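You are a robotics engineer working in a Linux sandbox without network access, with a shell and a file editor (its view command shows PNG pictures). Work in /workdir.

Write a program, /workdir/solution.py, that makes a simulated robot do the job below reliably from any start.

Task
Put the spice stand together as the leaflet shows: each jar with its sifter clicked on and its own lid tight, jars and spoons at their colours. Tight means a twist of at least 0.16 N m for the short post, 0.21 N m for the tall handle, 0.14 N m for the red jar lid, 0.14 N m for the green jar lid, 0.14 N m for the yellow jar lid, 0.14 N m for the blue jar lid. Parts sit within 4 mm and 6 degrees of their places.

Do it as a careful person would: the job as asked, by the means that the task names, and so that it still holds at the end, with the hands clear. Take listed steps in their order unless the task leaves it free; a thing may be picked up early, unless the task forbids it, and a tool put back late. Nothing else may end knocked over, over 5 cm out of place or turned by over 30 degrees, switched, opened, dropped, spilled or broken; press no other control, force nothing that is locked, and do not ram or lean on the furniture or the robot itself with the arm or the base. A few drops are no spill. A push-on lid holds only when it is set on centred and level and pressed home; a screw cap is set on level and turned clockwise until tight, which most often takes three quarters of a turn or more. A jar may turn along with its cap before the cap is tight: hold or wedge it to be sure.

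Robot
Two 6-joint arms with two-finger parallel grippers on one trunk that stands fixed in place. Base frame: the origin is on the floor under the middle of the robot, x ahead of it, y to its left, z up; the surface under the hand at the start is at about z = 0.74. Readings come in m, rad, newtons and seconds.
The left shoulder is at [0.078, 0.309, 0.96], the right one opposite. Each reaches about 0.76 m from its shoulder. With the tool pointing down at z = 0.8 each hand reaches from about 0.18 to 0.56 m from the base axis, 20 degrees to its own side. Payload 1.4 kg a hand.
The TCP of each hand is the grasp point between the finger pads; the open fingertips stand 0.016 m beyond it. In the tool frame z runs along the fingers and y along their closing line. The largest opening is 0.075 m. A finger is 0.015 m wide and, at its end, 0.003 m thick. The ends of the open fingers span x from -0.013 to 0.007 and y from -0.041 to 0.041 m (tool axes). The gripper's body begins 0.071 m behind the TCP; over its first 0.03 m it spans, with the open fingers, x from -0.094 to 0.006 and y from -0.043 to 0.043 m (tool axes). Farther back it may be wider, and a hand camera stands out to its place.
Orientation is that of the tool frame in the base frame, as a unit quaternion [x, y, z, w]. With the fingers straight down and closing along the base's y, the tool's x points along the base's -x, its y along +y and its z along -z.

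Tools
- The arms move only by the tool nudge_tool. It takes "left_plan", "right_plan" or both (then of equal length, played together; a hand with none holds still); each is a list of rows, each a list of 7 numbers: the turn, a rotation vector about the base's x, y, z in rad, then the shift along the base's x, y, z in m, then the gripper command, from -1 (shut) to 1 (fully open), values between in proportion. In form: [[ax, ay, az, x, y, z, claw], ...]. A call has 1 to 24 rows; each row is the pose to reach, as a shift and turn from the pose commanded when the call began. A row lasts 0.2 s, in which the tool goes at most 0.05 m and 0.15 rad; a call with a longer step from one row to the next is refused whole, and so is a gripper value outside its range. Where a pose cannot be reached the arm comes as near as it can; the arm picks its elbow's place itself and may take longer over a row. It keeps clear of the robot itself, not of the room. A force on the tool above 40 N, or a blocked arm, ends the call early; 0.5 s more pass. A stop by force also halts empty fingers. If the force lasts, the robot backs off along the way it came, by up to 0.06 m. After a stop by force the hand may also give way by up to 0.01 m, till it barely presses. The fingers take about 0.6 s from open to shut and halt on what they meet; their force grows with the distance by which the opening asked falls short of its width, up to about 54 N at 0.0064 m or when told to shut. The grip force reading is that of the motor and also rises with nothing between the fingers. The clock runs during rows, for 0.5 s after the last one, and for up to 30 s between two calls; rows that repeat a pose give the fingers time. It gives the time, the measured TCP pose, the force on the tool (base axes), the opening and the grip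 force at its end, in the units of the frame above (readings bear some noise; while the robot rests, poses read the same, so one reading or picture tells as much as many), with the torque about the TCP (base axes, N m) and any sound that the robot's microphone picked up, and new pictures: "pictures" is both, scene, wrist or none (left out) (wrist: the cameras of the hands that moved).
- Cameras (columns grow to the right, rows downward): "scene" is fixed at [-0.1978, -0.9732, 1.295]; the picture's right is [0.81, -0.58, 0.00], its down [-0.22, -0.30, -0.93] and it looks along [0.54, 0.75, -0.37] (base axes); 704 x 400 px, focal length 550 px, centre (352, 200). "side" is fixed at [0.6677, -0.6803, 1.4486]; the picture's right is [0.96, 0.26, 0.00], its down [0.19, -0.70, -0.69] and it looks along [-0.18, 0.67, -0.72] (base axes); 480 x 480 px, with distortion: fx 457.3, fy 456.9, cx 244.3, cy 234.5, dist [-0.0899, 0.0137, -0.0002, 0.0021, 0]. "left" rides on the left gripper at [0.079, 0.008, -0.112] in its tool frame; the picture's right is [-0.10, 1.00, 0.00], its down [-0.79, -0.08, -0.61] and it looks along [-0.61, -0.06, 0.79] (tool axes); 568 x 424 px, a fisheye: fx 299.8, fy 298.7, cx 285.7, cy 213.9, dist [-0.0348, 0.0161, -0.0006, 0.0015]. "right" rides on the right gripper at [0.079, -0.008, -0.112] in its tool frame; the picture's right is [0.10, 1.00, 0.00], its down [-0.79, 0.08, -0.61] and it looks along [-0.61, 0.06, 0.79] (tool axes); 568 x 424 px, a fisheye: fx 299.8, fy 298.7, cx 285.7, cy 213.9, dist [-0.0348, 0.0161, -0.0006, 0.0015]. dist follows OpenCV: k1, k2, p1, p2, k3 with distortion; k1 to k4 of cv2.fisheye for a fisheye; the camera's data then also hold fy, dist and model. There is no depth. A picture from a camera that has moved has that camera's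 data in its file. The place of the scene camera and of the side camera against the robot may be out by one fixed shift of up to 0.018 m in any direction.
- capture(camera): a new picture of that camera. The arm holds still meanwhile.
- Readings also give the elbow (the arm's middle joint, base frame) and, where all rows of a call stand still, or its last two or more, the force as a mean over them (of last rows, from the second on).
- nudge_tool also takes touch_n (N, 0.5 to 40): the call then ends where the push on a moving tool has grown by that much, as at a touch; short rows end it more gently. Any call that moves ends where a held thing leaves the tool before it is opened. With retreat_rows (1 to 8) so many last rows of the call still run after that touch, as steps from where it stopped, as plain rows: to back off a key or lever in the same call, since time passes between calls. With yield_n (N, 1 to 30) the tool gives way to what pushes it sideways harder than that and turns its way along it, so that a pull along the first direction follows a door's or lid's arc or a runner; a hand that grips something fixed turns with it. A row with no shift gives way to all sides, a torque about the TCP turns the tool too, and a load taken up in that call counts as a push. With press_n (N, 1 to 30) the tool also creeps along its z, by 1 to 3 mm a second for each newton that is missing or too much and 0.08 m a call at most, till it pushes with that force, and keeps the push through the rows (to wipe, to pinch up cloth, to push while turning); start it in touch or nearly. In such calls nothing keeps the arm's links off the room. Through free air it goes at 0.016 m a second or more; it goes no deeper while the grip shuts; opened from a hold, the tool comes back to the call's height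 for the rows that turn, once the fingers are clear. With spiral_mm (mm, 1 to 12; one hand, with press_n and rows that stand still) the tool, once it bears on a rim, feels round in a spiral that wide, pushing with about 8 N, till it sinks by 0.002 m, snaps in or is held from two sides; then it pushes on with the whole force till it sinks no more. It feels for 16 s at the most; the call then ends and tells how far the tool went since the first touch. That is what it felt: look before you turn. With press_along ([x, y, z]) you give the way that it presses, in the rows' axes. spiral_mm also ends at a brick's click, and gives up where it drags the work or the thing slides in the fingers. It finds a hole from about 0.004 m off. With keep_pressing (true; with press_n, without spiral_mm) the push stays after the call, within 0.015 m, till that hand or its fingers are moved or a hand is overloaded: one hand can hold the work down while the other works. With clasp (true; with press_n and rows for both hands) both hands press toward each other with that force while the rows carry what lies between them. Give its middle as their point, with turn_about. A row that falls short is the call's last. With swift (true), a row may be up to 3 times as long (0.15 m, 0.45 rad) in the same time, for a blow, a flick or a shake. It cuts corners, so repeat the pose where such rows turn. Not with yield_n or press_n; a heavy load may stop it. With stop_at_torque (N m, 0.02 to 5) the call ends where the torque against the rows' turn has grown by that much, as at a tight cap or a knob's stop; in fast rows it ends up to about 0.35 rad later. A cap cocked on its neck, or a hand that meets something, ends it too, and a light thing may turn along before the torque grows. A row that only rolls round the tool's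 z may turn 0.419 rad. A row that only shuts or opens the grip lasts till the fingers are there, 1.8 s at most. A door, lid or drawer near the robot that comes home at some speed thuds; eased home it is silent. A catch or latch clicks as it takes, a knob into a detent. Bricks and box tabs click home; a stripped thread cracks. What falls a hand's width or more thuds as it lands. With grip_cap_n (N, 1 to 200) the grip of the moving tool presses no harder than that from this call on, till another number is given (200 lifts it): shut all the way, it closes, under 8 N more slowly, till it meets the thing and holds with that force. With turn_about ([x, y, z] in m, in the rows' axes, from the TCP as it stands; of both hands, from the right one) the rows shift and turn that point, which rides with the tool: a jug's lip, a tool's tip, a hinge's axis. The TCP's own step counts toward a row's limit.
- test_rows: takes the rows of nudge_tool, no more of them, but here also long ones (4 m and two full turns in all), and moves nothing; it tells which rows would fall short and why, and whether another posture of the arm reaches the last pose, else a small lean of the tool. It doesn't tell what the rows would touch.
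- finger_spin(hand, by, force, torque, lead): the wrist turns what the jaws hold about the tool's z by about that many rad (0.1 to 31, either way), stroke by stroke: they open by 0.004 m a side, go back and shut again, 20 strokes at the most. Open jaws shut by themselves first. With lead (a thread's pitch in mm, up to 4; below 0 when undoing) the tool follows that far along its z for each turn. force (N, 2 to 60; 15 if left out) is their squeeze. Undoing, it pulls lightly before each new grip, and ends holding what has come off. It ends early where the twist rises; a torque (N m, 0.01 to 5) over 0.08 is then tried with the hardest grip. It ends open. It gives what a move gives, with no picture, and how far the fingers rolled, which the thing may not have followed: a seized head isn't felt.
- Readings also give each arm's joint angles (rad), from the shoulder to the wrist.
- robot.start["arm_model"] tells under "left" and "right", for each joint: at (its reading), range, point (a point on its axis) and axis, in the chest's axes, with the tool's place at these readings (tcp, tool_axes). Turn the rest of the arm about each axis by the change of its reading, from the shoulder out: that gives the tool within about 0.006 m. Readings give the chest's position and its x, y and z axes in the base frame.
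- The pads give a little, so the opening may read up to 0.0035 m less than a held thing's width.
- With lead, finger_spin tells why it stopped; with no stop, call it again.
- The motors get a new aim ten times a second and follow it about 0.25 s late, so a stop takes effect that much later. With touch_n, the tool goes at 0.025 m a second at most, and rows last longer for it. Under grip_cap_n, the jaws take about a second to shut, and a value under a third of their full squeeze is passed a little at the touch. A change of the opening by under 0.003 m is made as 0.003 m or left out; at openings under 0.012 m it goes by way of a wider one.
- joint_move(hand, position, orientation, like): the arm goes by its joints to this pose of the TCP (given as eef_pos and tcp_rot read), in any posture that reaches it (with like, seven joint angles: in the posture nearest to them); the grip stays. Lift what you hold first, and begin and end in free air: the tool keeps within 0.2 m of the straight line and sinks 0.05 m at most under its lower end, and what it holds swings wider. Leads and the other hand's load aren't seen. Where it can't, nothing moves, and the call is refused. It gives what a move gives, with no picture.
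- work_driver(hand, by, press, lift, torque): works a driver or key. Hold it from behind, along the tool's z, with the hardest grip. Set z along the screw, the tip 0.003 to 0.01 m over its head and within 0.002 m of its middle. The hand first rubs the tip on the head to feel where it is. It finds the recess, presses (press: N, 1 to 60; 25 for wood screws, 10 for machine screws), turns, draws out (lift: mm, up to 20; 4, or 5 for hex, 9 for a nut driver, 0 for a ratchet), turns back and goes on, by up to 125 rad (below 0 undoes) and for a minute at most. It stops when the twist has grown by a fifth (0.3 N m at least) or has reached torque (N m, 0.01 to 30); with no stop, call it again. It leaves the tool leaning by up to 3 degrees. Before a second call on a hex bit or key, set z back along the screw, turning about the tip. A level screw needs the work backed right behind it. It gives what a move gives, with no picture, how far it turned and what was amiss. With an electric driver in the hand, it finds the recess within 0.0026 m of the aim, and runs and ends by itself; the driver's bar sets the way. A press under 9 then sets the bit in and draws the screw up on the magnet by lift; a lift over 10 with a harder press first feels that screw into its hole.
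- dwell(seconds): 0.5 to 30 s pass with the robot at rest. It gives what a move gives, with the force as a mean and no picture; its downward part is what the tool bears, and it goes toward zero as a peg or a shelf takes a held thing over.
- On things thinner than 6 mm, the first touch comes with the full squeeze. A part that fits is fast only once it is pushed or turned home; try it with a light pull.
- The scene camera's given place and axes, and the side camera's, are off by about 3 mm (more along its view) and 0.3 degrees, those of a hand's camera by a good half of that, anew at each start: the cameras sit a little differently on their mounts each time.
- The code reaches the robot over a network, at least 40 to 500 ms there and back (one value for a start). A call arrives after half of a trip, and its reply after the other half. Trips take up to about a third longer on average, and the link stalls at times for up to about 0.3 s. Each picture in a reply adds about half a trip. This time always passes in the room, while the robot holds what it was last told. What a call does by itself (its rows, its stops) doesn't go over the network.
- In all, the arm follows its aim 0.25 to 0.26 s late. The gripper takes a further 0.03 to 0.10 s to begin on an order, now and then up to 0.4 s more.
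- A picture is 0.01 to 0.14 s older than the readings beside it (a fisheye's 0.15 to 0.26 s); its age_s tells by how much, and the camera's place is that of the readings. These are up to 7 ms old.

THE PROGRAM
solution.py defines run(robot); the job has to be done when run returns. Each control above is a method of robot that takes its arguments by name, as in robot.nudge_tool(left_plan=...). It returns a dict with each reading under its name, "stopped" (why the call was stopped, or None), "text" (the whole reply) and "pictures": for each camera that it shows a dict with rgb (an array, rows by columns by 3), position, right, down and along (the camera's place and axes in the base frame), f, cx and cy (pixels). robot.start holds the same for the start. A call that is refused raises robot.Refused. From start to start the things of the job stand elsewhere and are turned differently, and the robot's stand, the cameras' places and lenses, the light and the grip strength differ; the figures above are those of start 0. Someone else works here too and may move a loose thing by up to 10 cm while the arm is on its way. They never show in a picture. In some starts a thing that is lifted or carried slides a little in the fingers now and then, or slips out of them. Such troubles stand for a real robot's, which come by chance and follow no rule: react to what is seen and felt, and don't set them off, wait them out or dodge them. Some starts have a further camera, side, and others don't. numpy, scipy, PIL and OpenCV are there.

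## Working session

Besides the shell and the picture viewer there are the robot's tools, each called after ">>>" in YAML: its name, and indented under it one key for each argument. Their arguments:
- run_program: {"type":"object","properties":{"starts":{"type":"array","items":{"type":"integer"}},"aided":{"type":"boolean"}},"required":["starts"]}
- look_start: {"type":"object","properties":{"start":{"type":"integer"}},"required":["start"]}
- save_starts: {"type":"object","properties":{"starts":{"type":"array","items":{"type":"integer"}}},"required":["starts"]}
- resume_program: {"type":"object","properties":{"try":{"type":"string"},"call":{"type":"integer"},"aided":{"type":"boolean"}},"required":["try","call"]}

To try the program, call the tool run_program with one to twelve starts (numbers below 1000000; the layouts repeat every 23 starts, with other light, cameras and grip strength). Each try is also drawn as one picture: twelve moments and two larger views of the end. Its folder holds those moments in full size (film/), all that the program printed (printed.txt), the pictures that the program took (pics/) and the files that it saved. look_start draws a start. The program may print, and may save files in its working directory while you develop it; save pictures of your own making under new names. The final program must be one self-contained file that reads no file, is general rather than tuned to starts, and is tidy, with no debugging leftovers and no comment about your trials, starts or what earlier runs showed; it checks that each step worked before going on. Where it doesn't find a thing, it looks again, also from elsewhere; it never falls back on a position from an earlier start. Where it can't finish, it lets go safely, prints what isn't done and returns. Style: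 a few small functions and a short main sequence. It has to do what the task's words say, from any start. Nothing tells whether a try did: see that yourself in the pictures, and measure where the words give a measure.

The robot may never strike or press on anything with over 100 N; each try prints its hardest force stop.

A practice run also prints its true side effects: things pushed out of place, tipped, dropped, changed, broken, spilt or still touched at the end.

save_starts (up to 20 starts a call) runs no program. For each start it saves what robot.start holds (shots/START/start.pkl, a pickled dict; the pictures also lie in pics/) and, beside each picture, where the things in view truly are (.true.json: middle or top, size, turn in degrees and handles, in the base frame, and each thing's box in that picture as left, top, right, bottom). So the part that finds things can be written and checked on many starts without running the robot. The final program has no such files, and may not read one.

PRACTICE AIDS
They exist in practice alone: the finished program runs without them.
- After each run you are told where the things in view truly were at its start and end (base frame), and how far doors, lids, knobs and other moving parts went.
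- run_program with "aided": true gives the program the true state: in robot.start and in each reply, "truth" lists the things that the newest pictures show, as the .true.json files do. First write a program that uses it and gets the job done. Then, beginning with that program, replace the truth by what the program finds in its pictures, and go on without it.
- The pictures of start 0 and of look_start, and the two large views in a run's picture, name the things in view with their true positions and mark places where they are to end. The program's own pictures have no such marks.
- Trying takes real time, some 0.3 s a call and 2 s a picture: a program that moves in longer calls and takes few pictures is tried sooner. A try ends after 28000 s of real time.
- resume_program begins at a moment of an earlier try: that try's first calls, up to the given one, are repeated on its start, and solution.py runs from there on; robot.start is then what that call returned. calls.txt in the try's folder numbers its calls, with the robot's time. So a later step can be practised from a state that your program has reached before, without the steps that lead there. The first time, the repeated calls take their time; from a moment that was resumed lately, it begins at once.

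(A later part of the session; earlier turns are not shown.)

>>> run_program:
  starts: [196,197,198,199,200,201,202,203,204,205,206]

```text
start 196: the program ran to its end; ended at 3654 s after 1961 calls; force stops 0; side effects: none; picture: runs/062_start196/film.png
truly, at the start (base frame, m): spice stand base middle [0.475, 0.009, 0.754], turned -37.0 degrees; holder plate middle [0.414, 0.244, 0.763], turned -45.0 degrees; paprika spice jar middle [0.418, -0.14, 0.785], turned -173.0 degrees; red measuring spoon middle [0.229, 0.006, 0.746], turned -127.0 degrees; sage spice jar middle [0.474, -0.213, 0.785], turned -72.0 degrees; green measuring spoon middle [0.241, 0.089, 0.746], turned -138.0 degrees; mustard spice jar middle [0.583, -0.086, 0.785], turned -18.0 degrees; yellow measuring spoon middle [0.265, 0.142, 0.745], turned -135.0 degrees; allspice spice jar middle [0.664, 0.095, 0.785], turned 134.0 degrees; blue measuring spoon middle [0.291, 0.181, 0.745], turned -140.0 degrees; short post middle [0.551, 0.218, 0.753], turned 90.0 degrees; tall handle middle [0.601, 0.15, 0.753], turned -17.0 degrees; white sifter middle [0.362, -0.084, 0.744], turned -83.0 degrees; red jar lid middle [0.686, -0.028, 0.75], turned 103.0 degrees; white sifter middle [0.32, 0.037, 0.744], turned 135.0 degrees; green jar lid middle [0.67, -0.128, 0.75], turned 146.0 degrees
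truly, at the end (base frame, m): spice stand base middle [0.424, 0.044, 0.754], turned -39.0 degrees; holder plate middle [0.424, 0.044, 0.807], turned -51.0 degrees; paprika spice jar middle [0.474, 0.04, 0.801], turned -86.0 degrees; red measuring spoon middle [0.464, -0.004, 0.812], turned 40.0 degrees; sage spice jar middle [0.43, 0.095, 0.801], turned -102.0 degrees; green measuring spoon middle [0.474, 0.086, 0.809], turned 130.0 degrees; mustard spice jar middle [0.374, 0.049, 0.801], turned -46.0 degrees; yellow measuring spoon middle [0.382, 0.094, 0.806], turned -142.0 degrees; allspice spice jar middle [0.419, -0.007, 0.801], turned 131.0 degrees; blue measuring spoon middle [0.374, 0.001, 0.804], turned -49.0 degrees; short post middle [0.424, 0.044, 0.786], turned -179.0 degrees; tall handle middle [0.424, 0.044, 0.853], turned 13.0 degrees; white sifter middle [0.374, 0.049, 0.845], turned -89.0 degrees; red jar lid middle [0.474, 0.04, 0.842], turned -54.0 degrees; white sifter middle [0.419, -0.007, 0.845], turned 162.0 degrees; green jar lid middle [0.43, 0.095, 0.842], turned 18.0 degrees
the right arm did not arrive: stopped in row 5 (right hand): the held thing left the tool; the commanded pose is now the measured one
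the left hand does not get where it should
the red spoon does not enter its seat
The spice stand is put together.

start 197: the program ran to its end; ended at 3911 s after 1834 calls; force stops 0; side effects: none; picture: runs/062_start197/film.png
truly, at the start (base frame, m): spice stand base middle [0.54, -0.037, 0.754], turned -78.0 degrees; holder plate middle [0.661, 0.17, 0.763], turned -97.0 degrees; paprika spice jar middle [0.364, -0.214, 0.785], turned -109.0 degrees; red measuring spoon middle [0.382, 0.195, 0.746], turned -176.0 degrees; sage spice jar middle [0.454, -0.189, 0.785], turned -86.0 degrees; green measuring spoon middle [0.437, 0.21, 0.746], turned 180.0 degrees; mustard spice jar middle [0.564, -0.193, 0.785], turned -98.0 degrees; yellow measuring spoon middle [0.49, 0.201, 0.745], turned 178.0 degrees; allspice spice jar middle [0.703, -0.209, 0.785], turned 154.0 degrees; blue measuring spoon middle [0.531, 0.223, 0.745], turned 178.0 degrees; short post middle [0.687, -0.032, 0.753], turned 17.0 degrees; tall handle middle [0.379, -0.099, 0.753], turned -140.0 degrees; white sifter middle [0.386, 0.069, 0.744], turned -3.0 degrees; red jar lid middle [0.567, -0.264, 0.75], turned 91.0 degrees; white sifter middle [0.449, 0.103, 0.744], turned 90.0 degrees; green jar lid middle [0.654, -0.286, 0.75], turned 147.0 degrees
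truly, at the end (base frame, m): spice stand base middle [0.428, -0.054, 0.754], turned -116.0 degrees; holder plate middle [0.428, -0.054, 0.807], turned -151.0 degrees; paprika spice jar middle [0.415, -0.103, 0.801], turned 175.0 degrees; red measuring spoon middle [0.374, -0.084, 0.812], turned -60.0 degrees; sage spice jar middle [0.475, -0.066, 0.801], turned -136.0 degrees; green measuring spoon middle [0.461, -0.109, 0.809], turned 30.0 degrees; mustard spice jar middle [0.441, -0.006, 0.801], turned -93.0 degrees; yellow measuring spoon middle [0.486, -0.02, 0.806], turned 121.0 degrees; allspice spice jar middle [0.379, -0.039, 0.801], turned 167.0 degrees; blue measuring spoon middle [0.394, 0.005, 0.804], turned -150.0 degrees; short post middle [0.428, -0.054, 0.786], turned 23.0 degrees; tall handle middle [0.428, -0.054, 0.853], turned 61.0 degrees; white sifter middle [0.379, -0.039, 0.845], turned 160.0 degrees; red jar lid middle [0.415, -0.103, 0.842], turned 46.0 degrees; white sifter middle [0.441, -0.006, 0.845], turned -25.0 degrees; green jar lid middle [0.475, -0.066, 0.842], turned -116.0 degrees
something has been moved
The spice stand is put together.

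start 198: the program ran to its end; ended at 3598 s after 1689 calls; force stops 0; side effects: none; picture: runs/062_start198/film.png
truly, at the start (base frame, m): spice stand base middle [0.515, -0.036, 0.754], turned -90.0 degrees; holder plate middle [0.697, 0.151, 0.763], turned -88.0 degrees; paprika spice jar middle [0.384, -0.194, 0.785], turned 5.0 degrees; red measuring spoon middle [0.359, 0.22, 0.746], turned -179.0 degrees; sage spice jar middle [0.38, -0.115, 0.785], turned -95.0 degrees; green measuring spoon middle [0.429, 0.218, 0.746], turned 175.0 degrees; mustard spice jar middle [0.502, -0.178, 0.785], turned 102.0 degrees; yellow measuring spoon middle [0.48, 0.205, 0.745], turned 178.0 degrees; allspice spice jar middle [0.619, -0.185, 0.785], turned -157.0 degrees; blue measuring spoon middle [0.57, 0.198, 0.745], turned -174.0 degrees; short post middle [0.742, -0.083, 0.753], turned -166.0 degrees; tall handle middle [0.375, 0.021, 0.753], turned 170.0 degrees; white sifter middle [0.368, 0.113, 0.744], turned 22.0 degrees; red jar lid middle [0.66, -0.297, 0.75], turned 3.0 degrees; white sifter middle [0.438, 0.106, 0.744], turned 107.0 degrees; green jar lid middle [0.709, -0.224, 0.75], turned 63.0 degrees
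truly, at the end (base frame, m): spice stand base middle [0.436, -0.064, 0.754], turned -93.0 degrees; holder plate middle [0.437, -0.064, 0.807], turned -133.0 degrees; paprika spice jar middle [0.438, -0.115, 0.801], turned -62.0 degrees; red measuring spoon middle [0.394, -0.109, 0.812], turned -42.0 degrees; sage spice jar middle [0.486, -0.061, 0.801], turned 17.0 degrees; green measuring spoon middle [0.485, -0.107, 0.809], turned 47.0 degrees; mustard spice jar middle [0.435, -0.015, 0.801], turned 163.0 degrees; yellow measuring spoon middle [0.481, -0.016, 0.806], turned 138.0 degrees; allspice spice jar middle [0.386, -0.065, 0.801], turned -175.0 degrees; blue measuring spoon middle [0.387, -0.019, 0.804], turned -133.0 degrees; short post middle [0.436, -0.064, 0.786], turned 65.0 degrees; tall handle middle [0.436, -0.064, 0.853], turned 153.0 degrees; white sifter middle [0.438, -0.115, 0.845], turned 63.0 degrees; red jar lid middle [0.438, -0.115, 0.842], turned -138.0 degrees; white sifter middle [0.386, -0.065, 0.845], turned 91.0 degrees; green jar lid middle [0.486, -0.061, 0.842], turned -154.0 degrees
the handle cannot be put there as it is held
the handle cannot be put there as it is held
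The spice stand is put together.

start 199: the program ran to its end; ended at 6132 s after 2293 calls; force stops 0; side effects: none; picture: runs/062_start199/film.png
truly, at the start (base frame, m): spice stand base middle [0.537, 0.007, 0.754], turned 167.0 degrees; holder plate middle [0.665, 0.23, 0.763], turned -90.0 degrees; paprika spice jar middle [0.372, -0.13, 0.785], turned -117.0 degrees; red measuring spoon middle [0.368, 0.237, 0.746], turned 169.0 degrees; sage spice jar middle [0.474, -0.131, 0.785], turned -94.0 degrees; green measuring spoon middle [0.44, 0.255, 0.746], turned -176.0 degrees; mustard spice jar middle [0.555, -0.147, 0.785], turned 67.0 degrees; yellow measuring spoon middle [0.489, 0.255, 0.745], turned -177.0 degrees; allspice spice jar middle [0.711, -0.176, 0.785], turned 53.0 degrees; blue measuring spoon middle [0.55, 0.264, 0.745], turned 175.0 degrees; short post middle [0.397, -0.003, 0.753], turned 102.0 degrees; tall handle middle [0.717, -0.012, 0.753], turned -12.0 degrees; white sifter middle [0.379, 0.12, 0.744], turned -148.0 degrees; red jar lid middle [0.554, -0.219, 0.75], turned -3.0 degrees; white sifter middle [0.444, 0.155, 0.744], turned 90.0 degrees; green jar lid middle [0.629, -0.206, 0.75], turned 94.0 degrees
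truly, at the end (base frame, m): spice stand base middle [0.432, 0.039, 0.754], turned 157.0 degrees; holder plate middle [0.433, 0.038, 0.807], turned -112.0 degrees; paprika spice jar middle [0.372, -0.13, 0.785], turned -117.0 degrees; red measuring spoon middle [0.368, 0.237, 0.746], turned 169.0 degrees; sage spice jar middle [0.474, -0.131, 0.785], turned -94.0 degrees; green measuring spoon middle [0.44, 0.255, 0.746], turned -176.0 degrees; mustard spice jar middle [0.555, -0.147, 0.785], turned 67.0 degrees; yellow measuring spoon middle [0.489, 0.255, 0.745], turned -177.0 degrees; allspice spice jar middle [0.711, -0.176, 0.785], turned 53.0 degrees; blue measuring spoon middle [0.55, 0.264, 0.745], turned 175.0 degrees; short post middle [0.432, 0.039, 0.786], turned -148.0 degrees; tall handle middle [0.411, 0.077, 0.797], turned 141.0 degrees; white sifter middle [0.357, -0.073, 0.744], turned -84.0 degrees; red jar lid middle [0.554, -0.219, 0.75], turned -3.0 degrees; white sifter middle [0.411, 0.186, 0.744], turned 138.0 degrees; green jar lid middle [0.629, -0.206, 0.75], turned 94.0 degrees
the left arm did not arrive: stopped in row 6 (left hand): the held thing left the tool; the commanded pose is now the measured one
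something has been moved
the handle does not sit in its place
the handle or its place is not in sight
the handle or its place is not in sight
the handle or its place is not in sight
the handle or its place is not in sight
the handle or its place is not in sight
the handle or its place is not in sight
the handle or its place is not in sight
the handle or its place is not in sight
the handle or its place is not in sight
the handle or its place is not in sight
the handle or its place is not in sight
the handle or its place is not in sight
the handle or its place is not in sight
Not done: handle, green jar, yellow jar, blue jar, red jar, sifter, sifter, sifter, sifter, green lid, yellow lid, blue lid, red lid, green spoon, yellow spoon, blue spoon, red spoon

start 200: the program ran to its end; ended at 2941 s after 1447 calls; force stops 0; side effects: none; picture: runs/062_start200/film.png
truly, at the start (base frame, m): spice stand base middle [0.352, 0.017, 0.754], turned -90.0 degrees; holder plate middle [0.466, 0.215, 0.763], turned -89.0 degrees; paprika spice jar middle [0.253, -0.139, 0.785], turned 15.0 degrees; red measuring spoon middle [0.227, 0.267, 0.746], turned 170.0 degrees; sage spice jar middle [0.318, -0.128, 0.785], turned -90.0 degrees; green measuring spoon middle [0.291, 0.25, 0.746], turned 176.0 degrees; mustard spice jar middle [0.458, -0.144, 0.785], turned -90.0 degrees; yellow measuring spoon middle [0.343, 0.27, 0.745], turned 178.0 degrees; allspice spice jar middle [0.583, -0.21, 0.785], turned 127.0 degrees; blue measuring spoon middle [0.419, 0.249, 0.745], turned -172.0 degrees; short post middle [0.498, 0.001, 0.753], turned -161.0 degrees; tall handle middle [0.547, -0.107, 0.753], turned -95.0 degrees; white sifter middle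 [0.225, 0.037, 0.744], turned 134.0 degrees; red jar lid middle [0.385, -0.177, 0.75], turned 104.0 degrees; white sifter middle [0.279, 0.139, 0.744], turned 164.0 degrees; green jar lid middle [0.461, -0.225, 0.75], turned 99.0 degrees
truly, at the end (base frame, m): spice stand base middle [0.351, 0.018, 0.754], turned -91.0 degrees; holder plate middle [0.352, 0.018, 0.807], turned 166.0 degrees; paprika spice jar middle [0.308, -0.007, 0.802], turned -158.0 degrees; red measuring spoon middle [0.227, 0.267, 0.746], turned 170.0 degrees; sage spice jar middle [0.377, -0.024, 0.801], turned -124.0 degrees; green measuring spoon middle [0.291, 0.25, 0.746], turned 176.0 degrees; mustard spice jar middle [0.393, 0.044, 0.802], turned 114.0 degrees; yellow measuring spoon middle [0.343, 0.27, 0.745], turned 178.0 degrees; allspice spice jar middle [0.327, 0.061, 0.802], turned 28.0 degrees; blue measuring spoon middle [0.419, 0.249, 0.745], turned -172.0 degrees; short post middle [0.351, 0.018, 0.786], turned 35.0 degrees; tall handle middle [0.351, 0.018, 0.853], turned -101.0 degrees; white sifter middle [0.327, 0.061, 0.845], turned -70.0 degrees; red jar lid middle [0.317, -0.284, 0.75], turned 151.0 degrees; white sifter middle [0.309, -0.007, 0.845], turned -7.0 degrees; green jar lid middle [0.377, -0.024, 0.842], turned -171.0 degrees
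the right arm did not arrive: out of reach
the right arm did not arrive: stopped in row 5 (right hand): the held thing left the tool; the commanded pose is now the measured one
no hand can bring the red lid to its place
no hand can bring the red lid to its place
no hand can bring the red lid to its place
no hand can bring the red lid to its place
no hand can bring the red lid to its place
no hand can bring the red lid to its place
no hand can bring the red lid to its place
no hand can bring the red lid to its place
no hand can bring the red lid to its place
no hand can bring the red lid to its place
no hand can bring the red lid to its place
no hand can bring the red lid to its place
no hand can bring the red lid to its place
no hand can bring the red lid to its place
Not done: red lid, green spoon, yellow spoon, blue spoon, red spoon

start 201: the program ran to its end; ended at 3312 s after 1525 calls; force stops 0; side effects: none; picture: runs/062_start201/film.png
truly, at the start (base frame, m): spice stand base middle [0.386, -0.095, 0.754], turned -4.0 degrees; holder plate middle [0.605, 0.106, 0.763], turned -84.0 degrees; paprika spice jar middle [0.341, -0.229, 0.785], turned -17.0 degrees; red measuring spoon middle [0.323, 0.153, 0.746], turned -168.0 degrees; sage spice jar middle [0.439, -0.23, 0.785], turned -68.0 degrees; green measuring spoon middle [0.388, 0.157, 0.746], turned 178.0 degrees; mustard spice jar middle [0.519, -0.214, 0.785], turned -99.0 degrees; yellow measuring spoon middle [0.438, 0.158, 0.745], turned 178.0 degrees; allspice spice jar middle [0.644, -0.266, 0.785], turned -134.0 degrees; blue measuring spoon middle [0.48, 0.165, 0.745], turned 177.0 degrees; short post middle [0.598, -0.053, 0.753], turned -95.0 degrees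; tall handle middle [0.634, -0.151, 0.753], turned 19.0 degrees; white sifter middle [0.319, 0.036, 0.744], turned 90.0 degrees; red jar lid middle [0.522, -0.282, 0.75], turned 90.0 degrees; white sifter middle [0.401, 0.062, 0.744], turned 89.0 degrees; green jar lid middle [0.567, -0.348, 0.75], turned 168.0 degrees
truly, at the end (base frame, m): spice stand base middle [0.38, -0.097, 0.754], turned -23.0 degrees; holder plate middle [0.381, -0.097, 0.807], turned -139.0 degrees; paprika spice jar middle [0.378, -0.148, 0.801], turned 176.0 degrees; red measuring spoon middle [0.334, -0.138, 0.812], turned -48.0 degrees; sage spice jar middle [0.43, -0.101, 0.801], turned -145.0 degrees; green measuring spoon middle [0.424, -0.146, 0.809], turned 42.0 degrees; mustard spice jar middle [0.385, -0.046, 0.801], turned -67.0 degrees; yellow measuring spoon middle [0.43, -0.053, 0.806], turned 132.0 degrees; allspice spice jar middle [0.331, -0.095, 0.801], turned -157.0 degrees; blue measuring spoon middle [0.337, -0.046, 0.804], turned -138.0 degrees; short post middle [0.38, -0.097, 0.786], turned 113.0 degrees; tall handle middle [0.38, -0.097, 0.853], turned 27.0 degrees; white sifter middle [0.378, -0.148, 0.845], turned -160.0 degrees; red jar lid middle [0.378, -0.148, 0.842], turned 66.0 degrees; white sifter middle [0.331, -0.095, 0.845], turned 31.0 degrees; green jar lid middle [0.43, -0.101, 0.842], turned -58.0 degrees
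something has been moved
The spice stand is put together.

start 202: the program ran to its end; ended at 3473 s after 1808 calls; force stops 0; side effects: none; picture: runs/062_start202/film.png
truly, at the start (base frame, m): spice stand base middle [0.466, -0.08, 0.754], turned 92.0 degrees; holder plate middle [0.601, 0.12, 0.762], turned 101.0 degrees; paprika spice jar middle [0.311, -0.256, 0.785], turned 162.0 degrees; red measuring spoon middle [0.316, 0.145, 0.746], turned -172.0 degrees; sage spice jar middle [0.425, -0.253, 0.785], turned -27.0 degrees; green measuring spoon middle [0.382, 0.163, 0.746], turned -180.0 degrees; mustard spice jar middle [0.59, -0.158, 0.785], turned -87.0 degrees; yellow measuring spoon middle [0.438, 0.163, 0.745], turned 180.0 degrees; allspice spice jar middle [0.59, -0.23, 0.785], turned -91.0 degrees; blue measuring spoon middle [0.485, 0.165, 0.745], turned 180.0 degrees; short post middle [0.666, -0.069, 0.753], turned 101.0 degrees; tall handle middle [0.334, -0.104, 0.753], turned -176.0 degrees; white sifter middle [0.314, 0.032, 0.744], turned 165.0 degrees; red jar lid middle [0.503, -0.243, 0.75], turned 105.0 degrees; white sifter middle [0.382, 0.067, 0.744], turned 80.0 degrees; green jar lid middle [0.702, -0.286, 0.75], turned -130.0 degrees
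truly, at the end (base frame, m): spice stand base middle [0.452, -0.112, 0.754], turned 87.0 degrees; holder plate middle [0.453, -0.113, 0.807], turned 39.0 degrees; paprika spice jar middle [0.457, -0.063, 0.801], turned -116.0 degrees; red measuring spoon middle [0.502, -0.072, 0.812], turned 130.0 degrees; sage spice jar middle [0.404, -0.109, 0.801], turned 74.0 degrees; green measuring spoon middle [0.412, -0.062, 0.809], turned -140.0 degrees; mustard spice jar middle [0.448, -0.163, 0.801], turned -28.0 degrees; yellow measuring spoon middle [0.402, -0.155, 0.806], turned -50.0 degrees; allspice spice jar middle [0.502, -0.118, 0.801], turned -159.0 degrees; blue measuring spoon middle [0.496, -0.164, 0.804], turned 39.0 degrees; short post middle [0.452, -0.112, 0.786], turned -171.0 degrees; tall handle middle [0.452, -0.112, 0.853], turned 113.0 degrees; white sifter middle [0.502, -0.118, 0.845], turned 157.0 degrees; red jar lid middle [0.457, -0.063, 0.842], turned -24.0 degrees; white sifter middle [0.457, -0.063, 0.845], turned 134.0 degrees; green jar lid middle [0.404, -0.109, 0.842], turned 32.0 degrees
the left hand does not get where it should
the blue spoon does not enter its seat
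The spice stand is put together.

start 203: the program ran to its end; ended at 3669 s after 1853 calls; force stops 0; side effects: none; picture: runs/062_start203/film.png
truly, at the start (base frame, m): spice stand base middle [0.445, -0.014, 0.754], turned -45.0 degrees; holder plate middle [0.41, 0.237, 0.763], turned -50.0 degrees; paprika spice jar middle [0.443, -0.225, 0.785], turned -43.0 degrees; red measuring spoon middle [0.217, 0.022, 0.746], turned -147.0 degrees; sage spice jar middle [0.482, -0.167, 0.785], turned -63.0 degrees; green measuring spoon middle [0.246, 0.095, 0.746], turned -136.0 degrees; mustard spice jar middle [0.568, -0.104, 0.785], turned -32.0 degrees; yellow measuring spoon middle [0.265, 0.142, 0.745], turned -135.0 degrees; allspice spice jar middle [0.665, -0.063, 0.785], turned -59.0 degrees; blue measuring spoon middle [0.302, 0.176, 0.745], turned -141.0 degrees; short post middle [0.615, 0.003, 0.753], turned -5.0 degrees; tall handle middle [0.571, 0.123, 0.753], turned -40.0 degrees; white sifter middle [0.327, -0.068, 0.744], turned -131.0 degrees; red jar lid middle [0.658, -0.174, 0.75], turned 81.0 degrees; white sifter middle [0.319, 0.034, 0.744], turned 137.0 degrees; green jar lid middle [0.749, -0.029, 0.75], turned -24.0 degrees
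truly, at the end (base frame, m): spice stand base middle [0.428, -0.046, 0.754], turned -49.0 degrees; holder plate middle [0.428, -0.046, 0.807], turned -49.0 degrees; paprika spice jar middle [0.477, -0.05, 0.801], turned -88.0 degrees; red measuring spoon middle [0.47, -0.093, 0.812], turned 40.0 degrees; sage spice jar middle [0.43, 0.004, 0.801], turned 55.0 degrees; green measuring spoon middle [0.477, -0.003, 0.809], turned 131.0 degrees; mustard spice jar middle [0.379, -0.041, 0.801], turned 111.0 degrees; yellow measuring spoon middle [0.385, 0.004, 0.806], turned -138.0 degrees; allspice spice jar middle [0.424, -0.097, 0.801], turned -49.0 degrees; blue measuring spoon middle [0.377, -0.09, 0.804], turned -48.0 degrees; short post middle [0.428, -0.046, 0.786], turned -170.0 degrees; tall handle middle [0.428, -0.046, 0.853], turned 165.0 degrees; white sifter middle [0.477, -0.05, 0.845], turned 116.0 degrees; red jar lid middle [0.477, -0.05, 0.842], turned -167.0 degrees; white sifter middle [0.379, -0.041, 0.845], turned 81.0 degrees; green jar lid middle [0.43, 0.004, 0.842], turned 64.0 degrees
no free way for the right arm
the blue lid is not where it was
The spice stand is put together.

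start 204: the program crashed; ended at 989 s after 372 calls; force stops 0; side effects: none; picture: runs/062_start204/film.png
truly, at the start (base frame, m): spice stand base middle [0.464, -0.031, 0.754], turned 88.0 degrees; holder plate middle [0.665, 0.18, 0.763], turned -90.0 degrees; paprika spice jar middle [0.389, -0.179, 0.785], turned -29.0 degrees; red measuring spoon middle [0.368, 0.218, 0.746], turned 171.0 degrees; sage spice jar middle [0.46, -0.192, 0.785], turned -88.0 degrees; green measuring spoon middle [0.44, 0.2, 0.746], turned -177.0 degrees; mustard spice jar middle [0.649, -0.087, 0.785], turned -4.0 degrees; yellow measuring spoon middle [0.493, 0.209, 0.745], turned 178.0 degrees; allspice spice jar middle [0.734, -0.185, 0.785], turned 14.0 degrees; blue measuring spoon middle [0.549, 0.213, 0.745], turned -171.0 degrees; short post middle [0.75, -0.017, 0.753], turned -19.0 degrees; tall handle middle [0.634, 0.019, 0.753], turned -96.0 degrees; white sifter middle [0.378, 0.095, 0.744], turned -8.0 degrees; red jar lid middle [0.613, -0.164, 0.75], turned 105.0 degrees; white sifter middle [0.446, 0.109, 0.744], turned 91.0 degrees; green jar lid middle [0.573, -0.299, 0.75], turned -73.0 degrees
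truly, at the end (base frame, m): spice stand base middle [0.433, -0.05, 0.754], turned 90.0 degrees; holder plate middle [0.665, 0.18, 0.763], turned -90.0 degrees; paprika spice jar middle [0.389, -0.179, 0.785], turned -29.0 degrees; red measuring spoon middle [0.368, 0.218, 0.746], turned 171.0 degrees; sage spice jar middle [0.46, -0.192, 0.785], turned -88.0 degrees; green measuring spoon middle [0.44, 0.2, 0.746], turned -177.0 degrees; mustard spice jar middle [0.658, -0.22, 0.785], turned 1.0 degrees; yellow measuring spoon middle [0.493, 0.209, 0.745], turned 178.0 degrees; allspice spice jar middle [0.734, -0.185, 0.785], turned 14.0 degrees; blue measuring spoon middle [0.549, 0.213, 0.745], turned -171.0 degrees; short post middle [0.736, -0.106, 0.753], turned -73.0 degrees; tall handle middle [0.634, 0.019, 0.753], turned -96.0 degrees; white sifter middle [0.378, 0.095, 0.744], turned -8.0 degrees; red jar lid middle [0.47, -0.266, 0.75], turned -135.0 degrees; white sifter middle [0.446, 0.109, 0.744], turned 91.0 degrees; green jar lid middle [0.573, -0.299, 0.75], turned -73.0 degrees
the fingers missed the post
Traceback (most recent call last):
  File "solution.py", line 2287, in run
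    if not job.complete(step):
           ~~~~~~~~~~~~^^^^^^
  File "solution.py", line 2255, in complete
    self.attempt(self.mount, waiting.pop(0))
    ~~~~~~~~~~~~^^^^^^^^^^^^^^^^^^^^^^^^^^^^
  File "solution.py", line 2235, in attempt
    return step(*parts)
  File "solution.py", line 2177, in mount
    self.insert(self.fetch(part))
                ~~~~~~~~~~^^^^^^
  File "solution.py", line 2148, in fetch
    self.carry_out(move)
    ~~~~~~~~~~~~~~^^^^^^
  File "solution.py", line 1880, in carry_out
    self.pick(move)
    ~~~~~~~~~^^^^^^
  File "solution.py", line 1786, in pick
    self.check_load(arm)
    ~~~~~~~~~~~~~~~^^^^^
  File "solution.py", line 1791, in check_load
    seen = self.look(arm, part, 0.4)
  File "solution.py", line 1694, in look
    return self.notice(arm.picture(), part).get(part, unseen)
                       ~~~~~~~~~~~^^
  File "solution.py", line 1015, in picture
    return View(self, self.reply["pictures"][self.hand])
                      ~~~~~~~~~~~~~~~~~~~~~~^^^^^^^^^^^
KeyError: 'right'

start 205: the program ran to its end; ended at 3602 s after 1798 calls; force stops 0; side effects: none; picture: runs/062_start205/film.png
truly, at the start (base frame, m): spice stand base middle [0.502, -0.02, 0.754], turned -86.0 degrees; holder plate middle [0.563, 0.178, 0.76], turned -3.0 degrees; paprika spice jar middle [0.392, -0.158, 0.785], turned -84.0 degrees; red measuring spoon middle [0.367, 0.198, 0.746], turned -173.0 degrees; sage spice jar middle [0.475, -0.199, 0.785], turned -137.0 degrees; green measuring spoon middle [0.429, 0.196, 0.746], turned 179.0 degrees; mustard spice jar middle [0.554, -0.181, 0.785], turned -99.0 degrees; yellow measuring spoon middle [0.504, 0.217, 0.745], turned -179.0 degrees; allspice spice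 jar middle [0.703, -0.049, 0.785], turned -4.0 degrees; blue measuring spoon middle [0.551, 0.22, 0.745], turned -179.0 degrees; short post middle [0.377, 0.016, 0.753], turned 75.0 degrees; tall handle middle [0.678, -0.121, 0.753], turned -74.0 degrees; white sifter middle [0.366, 0.101, 0.744], turned 89.0 degrees; red jar lid middle [0.558, -0.256, 0.75], turned 77.0 degrees; white sifter middle [0.444, 0.105, 0.744], turned 90.0 degrees; green jar lid middle [0.673, -0.198, 0.75], turned 179.0 degrees
truly, at the end (base frame, m): spice stand base middle [0.431, -0.065, 0.754], turned -107.0 degrees; holder plate middle [0.431, -0.066, 0.807], turned -58.0 degrees; paprika spice jar middle [0.48, -0.076, 0.801], turned -13.0 degrees; red measuring spoon middle [0.464, -0.119, 0.812], turned 30.0 degrees; sage spice jar middle [0.442, -0.018, 0.801], turned -87.0 degrees; green measuring spoon middle [0.486, -0.032, 0.809], turned 123.0 degrees; mustard spice jar middle [0.382, -0.054, 0.801], turned -141.0 degrees; yellow measuring spoon middle [0.396, -0.011, 0.806], turned -149.0 degrees; allspice spice jar middle [0.42, -0.115, 0.801], turned -39.0 degrees; blue measuring spoon middle [0.374, -0.102, 0.804], turned -57.0 degrees; short post middle [0.431, -0.065, 0.786], turned 45.0 degrees; tall handle middle [0.431, -0.065, 0.853], turned 39.0 degrees; white sifter middle [0.42, -0.115, 0.845], turned 89.0 degrees; red jar lid middle [0.48, -0.076, 0.842], turned -110.0 degrees; white sifter middle [0.442, -0.018, 0.845], turned -31.0 degrees; green jar lid middle [0.442, -0.018, 0.842], turned 18.0 degrees
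The spice stand is put together.

start 206: the program ran to its end; ended at 3029 s after 1481 calls; force stops 0; side effects: none; picture: runs/062_start206/film.png
truly, at the start (base frame, m): spice stand base middle [0.375, -0.095, 0.754], turned -93.0 degrees; holder plate middle [0.507, 0.104, 0.763], turned -90.0 degrees; paprika spice jar middle [0.212, -0.213, 0.785], turned -95.0 degrees; red measuring spoon middle [0.217, 0.148, 0.746], turned 176.0 degrees; sage spice jar middle [0.311, -0.237, 0.785], turned 127.0 degrees; green measuring spoon middle [0.274, 0.172, 0.746], turned 176.0 degrees; mustard spice jar middle [0.427, -0.233, 0.785], turned -91.0 degrees; yellow measuring spoon middle [0.338, 0.17, 0.745], turned 180.0 degrees; allspice spice jar middle [0.627, -0.26, 0.785], turned 142.0 degrees; blue measuring spoon middle [0.381, 0.137, 0.745], turned 177.0 degrees; short post middle [0.236, 0.044, 0.753], turned -91.0 degrees; tall handle middle [0.551, -0.352, 0.753], turned -21.0 degrees; white sifter middle [0.236, -0.101, 0.744], turned -105.0 degrees; red jar lid middle [0.511, -0.224, 0.75], turned 113.0 degrees; white sifter middle [0.297, 0.07, 0.744], turned 21.0 degrees; green jar lid middle [0.408, -0.321, 0.75], turned 84.0 degrees
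truly, at the end (base frame, m): spice stand base middle [0.375, -0.096, 0.754], turned -94.0 degrees; holder plate middle [0.375, -0.097, 0.807], turned -127.0 degrees; paprika spice jar middle [0.382, -0.148, 0.801], turned -174.0 degrees; red measuring spoon middle [0.337, -0.147, 0.812], turned -37.0 degrees; sage spice jar middle [0.425, -0.091, 0.801], turned 104.0 degrees; green measuring spoon middle [0.426, -0.137, 0.809], turned 53.0 degrees; mustard spice jar middle [0.369, -0.047, 0.801], turned -124.0 degrees; yellow measuring spoon middle [0.415, -0.044, 0.806], turned 143.0 degrees; allspice spice jar middle [0.325, -0.106, 0.801], turned 120.0 degrees; blue measuring spoon middle [0.32, -0.058, 0.804], turned -127.0 degrees; short post middle [0.375, -0.096, 0.786], turned 146.0 degrees; tall handle middle [0.375, -0.096, 0.853], turned 77.0 degrees; white sifter middle [0.369, -0.047, 0.845], turned 174.0 degrees; red jar lid middle [0.382, -0.148, 0.842], turned -176.0 degrees; white sifter middle [0.325, -0.106, 0.845], turned -25.0 degrees; green jar lid middle [0.425, -0.091, 0.842], turned -89.0 degrees
something has been moved
The spice stand is put together.
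```

```bash
cd /workdir && sed -n 930,1130p solution.py && tail -5 runs/062_start204/calls.txt | cut -c1-600
```

```text
        """Makes the joints aim at where they are."""
        pose = fk(self.side, self.q)
        try:
            self.read(self.robot.joint_move(hand=self.hand, position=pose[:3, 3].tolist(),
                                            orientation=Rotation.from_matrix(pose[:3, :3]).as_quat().tolist(),
                                            like=np.insert(self.q, 2, 0).tolist()))
            self.aim = ik(self.side, pose)[0]
        except self.robot.Refused:
            self.aim = self.q

    def send(self, aims, openings=None, pictures="none", **options):
        """Plays the joints' aims as rows. Gives the reason for a stop, if there was one."""
        rows, last = [], self.aim
        for q, opening in zip(np.clip(aims, *LIMITS.T), openings or [self.opening] * len(aims)):
            count = int(1.1 * stride(fk(self.side, last), fk(self.side, q)) + 1)
            rows += [[*step, 2 * opening / OPEN - 1] for step in np.linspace(last, q, count + 1)[1:]]
            last, self.opening = q, opening
        for batch in np.array_split(rows, (len(rows) + 23) // 24):
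            start, poses = fk(self.side, self.aim), fk(self.side, batch[:, :6])
            plan = np.c_[rotvec(poses[:, :3, :3] @ start[:3, :3].T), (poses - start)[:, :3, 3], batch[:, 6]]
            self.read(self.robot.nudge_tool(**{self.hand + "_plan": plan.tolist()}, pictures=pictures, **options))
            if reason := self.reply["stopped"] or "out of reach" * ("out of reach" in self.reply["text"]):
                self.reset()
                return reason
            self.aim = batch[-1, :6]
        return None

    def aims(self, path, pace=np.inf):
        """Aims that lead the joints along a path, ahead of them by their friction and backlash."""
        aims, last, lean = [], self.joints, self.lean
        for q in path:
            lean = np.clip(lean + (q - last) / 0.0007, -1, 1)
            lead = lean * (DRAG + BACKLASH) + self.bias - self.offset(q - self.error[:6])
            count = int(stride(fk(self.side, last), fk(self.side, q)) / pace + 1)
            aims += list(np.linspace(last, q, count + 1)[1:] + lead)
            last = q
        return aims

    def drive(self, path, pace=0.9):
        """Goes through free air along a path of the joints, and learns by how much it falls short."""
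        aims = self.aims(path, pace)
        if reason := self.send(aims + aims[-1:]):
            raise Trouble(f"the {self.hand} arm did not arrive: {reason}")
        self.bias = np.clip(self.bias + 0.4 * (path[-1] - self.joints), -0.04, 0.04)

    def glide(self, pose, pace=0.5):
        """Goes straight to a pose."""
        start = self.pose
        self.drive(ik(self.side, between(start, pose, int(stride(start, pose) / 0.4 + 1)))[0], pace)

    def settle(self, pose, point=np.zeros(3), within=0.8 * MM):
        """Glides to a pose, and tries again till a point of the tool frame stands where it should."""
        for k in range(9):
            self.glide(pose, 0.3)
            if norm((apply(self.pose, point) - apply(pose, point)) * [1, 1, 0.4]) < within + (k / 8) ** 2 * 4 * MM:
                return
        raise Trouble(f"the {self.hand} hand does not get where it should")

    def push(self, poses, forces, point=np.zeros(3), pace=0.25, **options):
        """Goes through poses in touch with something, bearing on it with forces at a point of the tool frame."""
        forces = np.broadcast_to(forces, (len(poses), 3))
        path = ik(self.side, np.array(poses))[0]
        aims = [aim + GIVE * (force @ jacobian(self.side, q, apply(pose, point)))
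                for aim, q, pose, force in zip(self.aims(path), path, poses, forces)]
        count = int(stride(fk(self.side, self.aim), fk(self.side, aims[0])) / pace + 1)
        return self.send([*np.linspace(self.aim, aims[0], count + 1)[1:], *aims[1:], aims[-1]], **options)

    @property
    def force(self):
        return np.array(self.reply[self.hand + "_force"])

    def moment(self, axis):
        """The torque that the hand meets about an upright axis through this point."""
        return self.reply[self.hand + "_moment"][2] + np.cross(self.pose[:3, 3] - axis, self.force)[2]

    def relax(self):
        """Stops bearing on anything."""
        self.send([self.q + self.bias] * 2)

    def jaws(self, opening, force=None):
        self.opening = opening
        self.send([self.aim] * 3, **({"grip_cap_n": force} if force else {}))

    def picture(self):
        self.send([self.aim], pictures="wrist")
        return View(self, self.reply["pictures"][self.hand])


# ---------------------------------------------------------------- planning

SHELF_FRONT, SHELF_TOP = 0.16, 0.86      # the robot's own stand
SKY = TABLE + JAR_TOP + 0.015            # over this height nothing that lies loose can be met
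AROUND = (0, 15, 28, 36, 44, 53, 65, 77, 90, 105, 120, 131, 138, 145)
GRIPS = {   # places along the axis as (height, radius, cost), the tool's tilts, depths of the pads, grip force
    "base": ([(23, 3.9, 0)], (0, 15, 30, 42), (12,), 50),
    "post": ([(6, 13.5, 1.5), (13, 13.5, 0.3), (21, 13.5, 0), (30, 13.5, 0), (53, 3.9, 1.5)], AROUND, (15, 9, 3), 40),
    "handle": ([(7, 11, 1.5), (36, 7.4, 0.2), (46, 7.4, 0), (56, 7.3, 0), (84, 15, 1)], AROUND, (13, 8, 3), 40),
    "plate": ([(16, 9.7, 0)], (0, 12, 24, 36, 46), (11,), 45),
    "jar": ([(45, 23, 1), (64, 23, 0), (86, 18, 0.6)], (0, 12, 24, 35, 45, 55, 66, 78), (11, 6), 30),
    "sifter": ([(5, 18.5, 0)], (0, 10, 20, 30, 40, 48), (15.5, 13.5, 12), 25),
    "lid": ([(12, 22.9, 0)], (0, 10, 20, 30, 40, 48), (14, 11, 8), 35),
    "spoon": ([(58, 5.25, 0)], (48, 55, 62, 69, 76, 90), (15, 13, 11), 30),
    "press": ([(8.7, 0, 0)], (0, 10, 20, 30, 40), (16, 17, 18, 19), 40)}
SPINS = about(Z, circle(24))
PLAY = 5 * MM        # the least room beside each open finger
Grips = namedtuple("Grips", "tools widths costs points blind")
Move = namedtuple("Move", "arm part grip tool goal")
Stroke = namedtuple("Stroke", "arm tool width span cost")
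Fit = namedtuple("Fit", "mouth rest slack push spacing")    # mouth, rest: heights where a part enters and is let go
FITS = {kind: Fit(*np.multiply(sizes, [MM, MM, MM, 1, MM])) for kind, *sizes in (
    ("post", 12, 5, 4, 2, 0.55), ("plate", 20, 0, 5, 0.5, 0.8), ("handle", 12, 5, 4, 2, 0.6),
    ("jar", 48, 0, 6, 1.5, 1.1), ("sifter", 6, 1.5, 2, 1.5, 0.55), ("lid", 18.7, 5.5, 7, 1.5, 0.7),
    ("spoon", 62, 15, 10, 0.3, 0.85))}
PRESSES = {"post": 3, "handle": 3, "sifter": 30, "lid": 25}     # newtons downward while a part is worked


def blindness(part, tool, width):
    """The cost of seeing little of a tall part, above all of its lower half, when it is held so."""
    eye = apply(tool, EYE)
    points = part.shape.outline(eye)[:, :3]
    points = points[~hidden(points, eye, part.shape.rods) & ~screened(points, eye, tool, width)]
    lower = (points[:, 2] < part.height / 2).sum()
    return 0 if part.height < 0.05 else 3 * max(1 - lower / 20, 0) ** 2 if len(points) > 17 else np.inf


@cache
def grips(kind, colour, use=None):
    """The ways to hold a part: tool poses in its frame, by grip and by spin about the gripped axis."""
    part, (places, tilts, depths, _) = Part(kind, colour), GRIPS[use or kind]
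    part.parent = namedtuple("Origin", "pose")(np.eye(4))
    tilts = {*(-t for t in tilts), *(t for t in tilts if kind != "spoon" or t > 65)}    # or the fingers meet its bowl
    rows = []
    for centre in SOCKETS.values() if kind == "plate" else [np.zeros(3)]:
        for height, radius, cost in places:
            for tilt in sorted(tilts):
                for depth in np.minimum(depths, 11 if kind == "post" and radius < 4 else 99):   # or its stud pops out
                    point, width = centre + height * MM * Z, 2 * radius * MM
                    tools = shift(point) @ SPINS @ tool_pose(np.zeros(3), 0, tilt * DEG) @ shift(-depth * MM * Z)
                    balls = hand_balls(0, width)
                    gap = (part.distance(apply(tools, balls[:, :3])) - balls[:, 3]).min(1)
                    costs = np.where(gap > -0.4 * MM, cost + 0.004 * depth ** 2, np.inf)
                    if np.isfinite(costs).any():
                        rows.append((tools, width, costs, point, [blindness(part, tools[0], width)]))
    return Grips(*map(np.array, zip(*rows)))


@cache
def pinches(colour):
    """Tool poses, in a spoon's frame, that take its bowl from above by its depth or its width, and their openings."""
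    length, r = np.multiply(SPOONS[colour], MM)
    spin, tilt, depth = (a.ravel() for a in np.meshgrid(circle(4), np.arange(-3, 4) * 14 * DEG, [12.5, 15.5]))
    flat = np.abs(np.sin(spin)) > 0.5
    points = np.outer(np.where(flat, 4.5 * MM - r / 2, 3 * MM), X) + (length - r) * Z
    return tool_pose(points, spin, tilt) @ shift(np.outer(-depth * MM, Z)), np.where(flat, r, 2 * r)


def patch(parts):
    """The borders of the piece of table on which these parts lie."""
    points = np.vstack([apply(part.pose, part.shape.skin) for part in parts])[:, :2].astype(np.float32)
    return ConvexHull(cv2.approxPolyDP(cv2.convexHull(points), 0.004, True)[:, 0]).equations


def remoteness(points):
    """How far points lie from the nearer shoulder, seen from above."""
    return np.min([norm((points - shoulder(side))[..., :2]) for side in (1, -1)], 0)


def outside(borders, points):
    return points[..., :2] @ borders[:, :2].T + borders[:, 2]


def own_gap(side, centres, radii):
    """How far balls keep from the robot's shelf, the arm's mount and the other arm where it is parked."""
    shelf = np.maximum(centres[..., 0] - SHELF_FRONT, centres[..., 2] - SHELF_TOP)
    mount = np.maximum(norm((centres - shoulder(side))[..., :2]) - 0.06, centres[..., 2] - 1.0)
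    other = norm(centres - [0.22, -0.34 * side, 1.08]) - 0.135
    return (np.min([shelf, mount, other], 0) - radii).min(-1) - 0.005


def aim_gap(arm, q, opening, press=0):
    """The same for the pose that has to be commanded to get these joint angles and this push downward.
    The robot also stops where a joint stays too far behind its aim."""
    ahead = -press * GIVE * jacobian(arm.side, q, fk(arm.side, q)[..., :3, 3])[..., 2, :] if press else 0 * q
    q = q - arm.error[:6] + ahead
    return np.min([own_gap(arm.side, *arm_balls(arm.side, q, opening)) - 0.004 - 0.0002 * press,
                   margin(q) + 0.02, 0.34 - np.abs(ahead).max(-1)], 0)


class Planner:
    """Finds holds, free spots and ways that keep the arms clear of everything. Only the patch of table
    within the hull is known to be free."""

    def __init__(self, scene):
        self.scene, self.hull, self.taboo = scene, np.array([[0, 0, -1.0]]), []
        self.random, self.whim, self.ghosts = np.random.default_rng(0), 0, []

    def fixed_gap(self, arm, centres, radii):
        """How far balls keep from the table, from what may stand around the patch, and from the robot."""
        height, beyond = centres[..., 2] - self.scene.table.pose[2, 3], outside(self.hull, centres) - 0.025
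        slope = (height[..., None] - 1.7 * beyond) / 2
        around = np.where(self.hull[:, 0] > 0.35, slope, np.maximum(slope, height[..., None] - 0.045)).min(-1)
368 984.5 s nudge_tool
369 985.8 s nudge_tool
370 987.5 s nudge_tool
371 988.3 s nudge_tool
372 989.3 s joint_move
```

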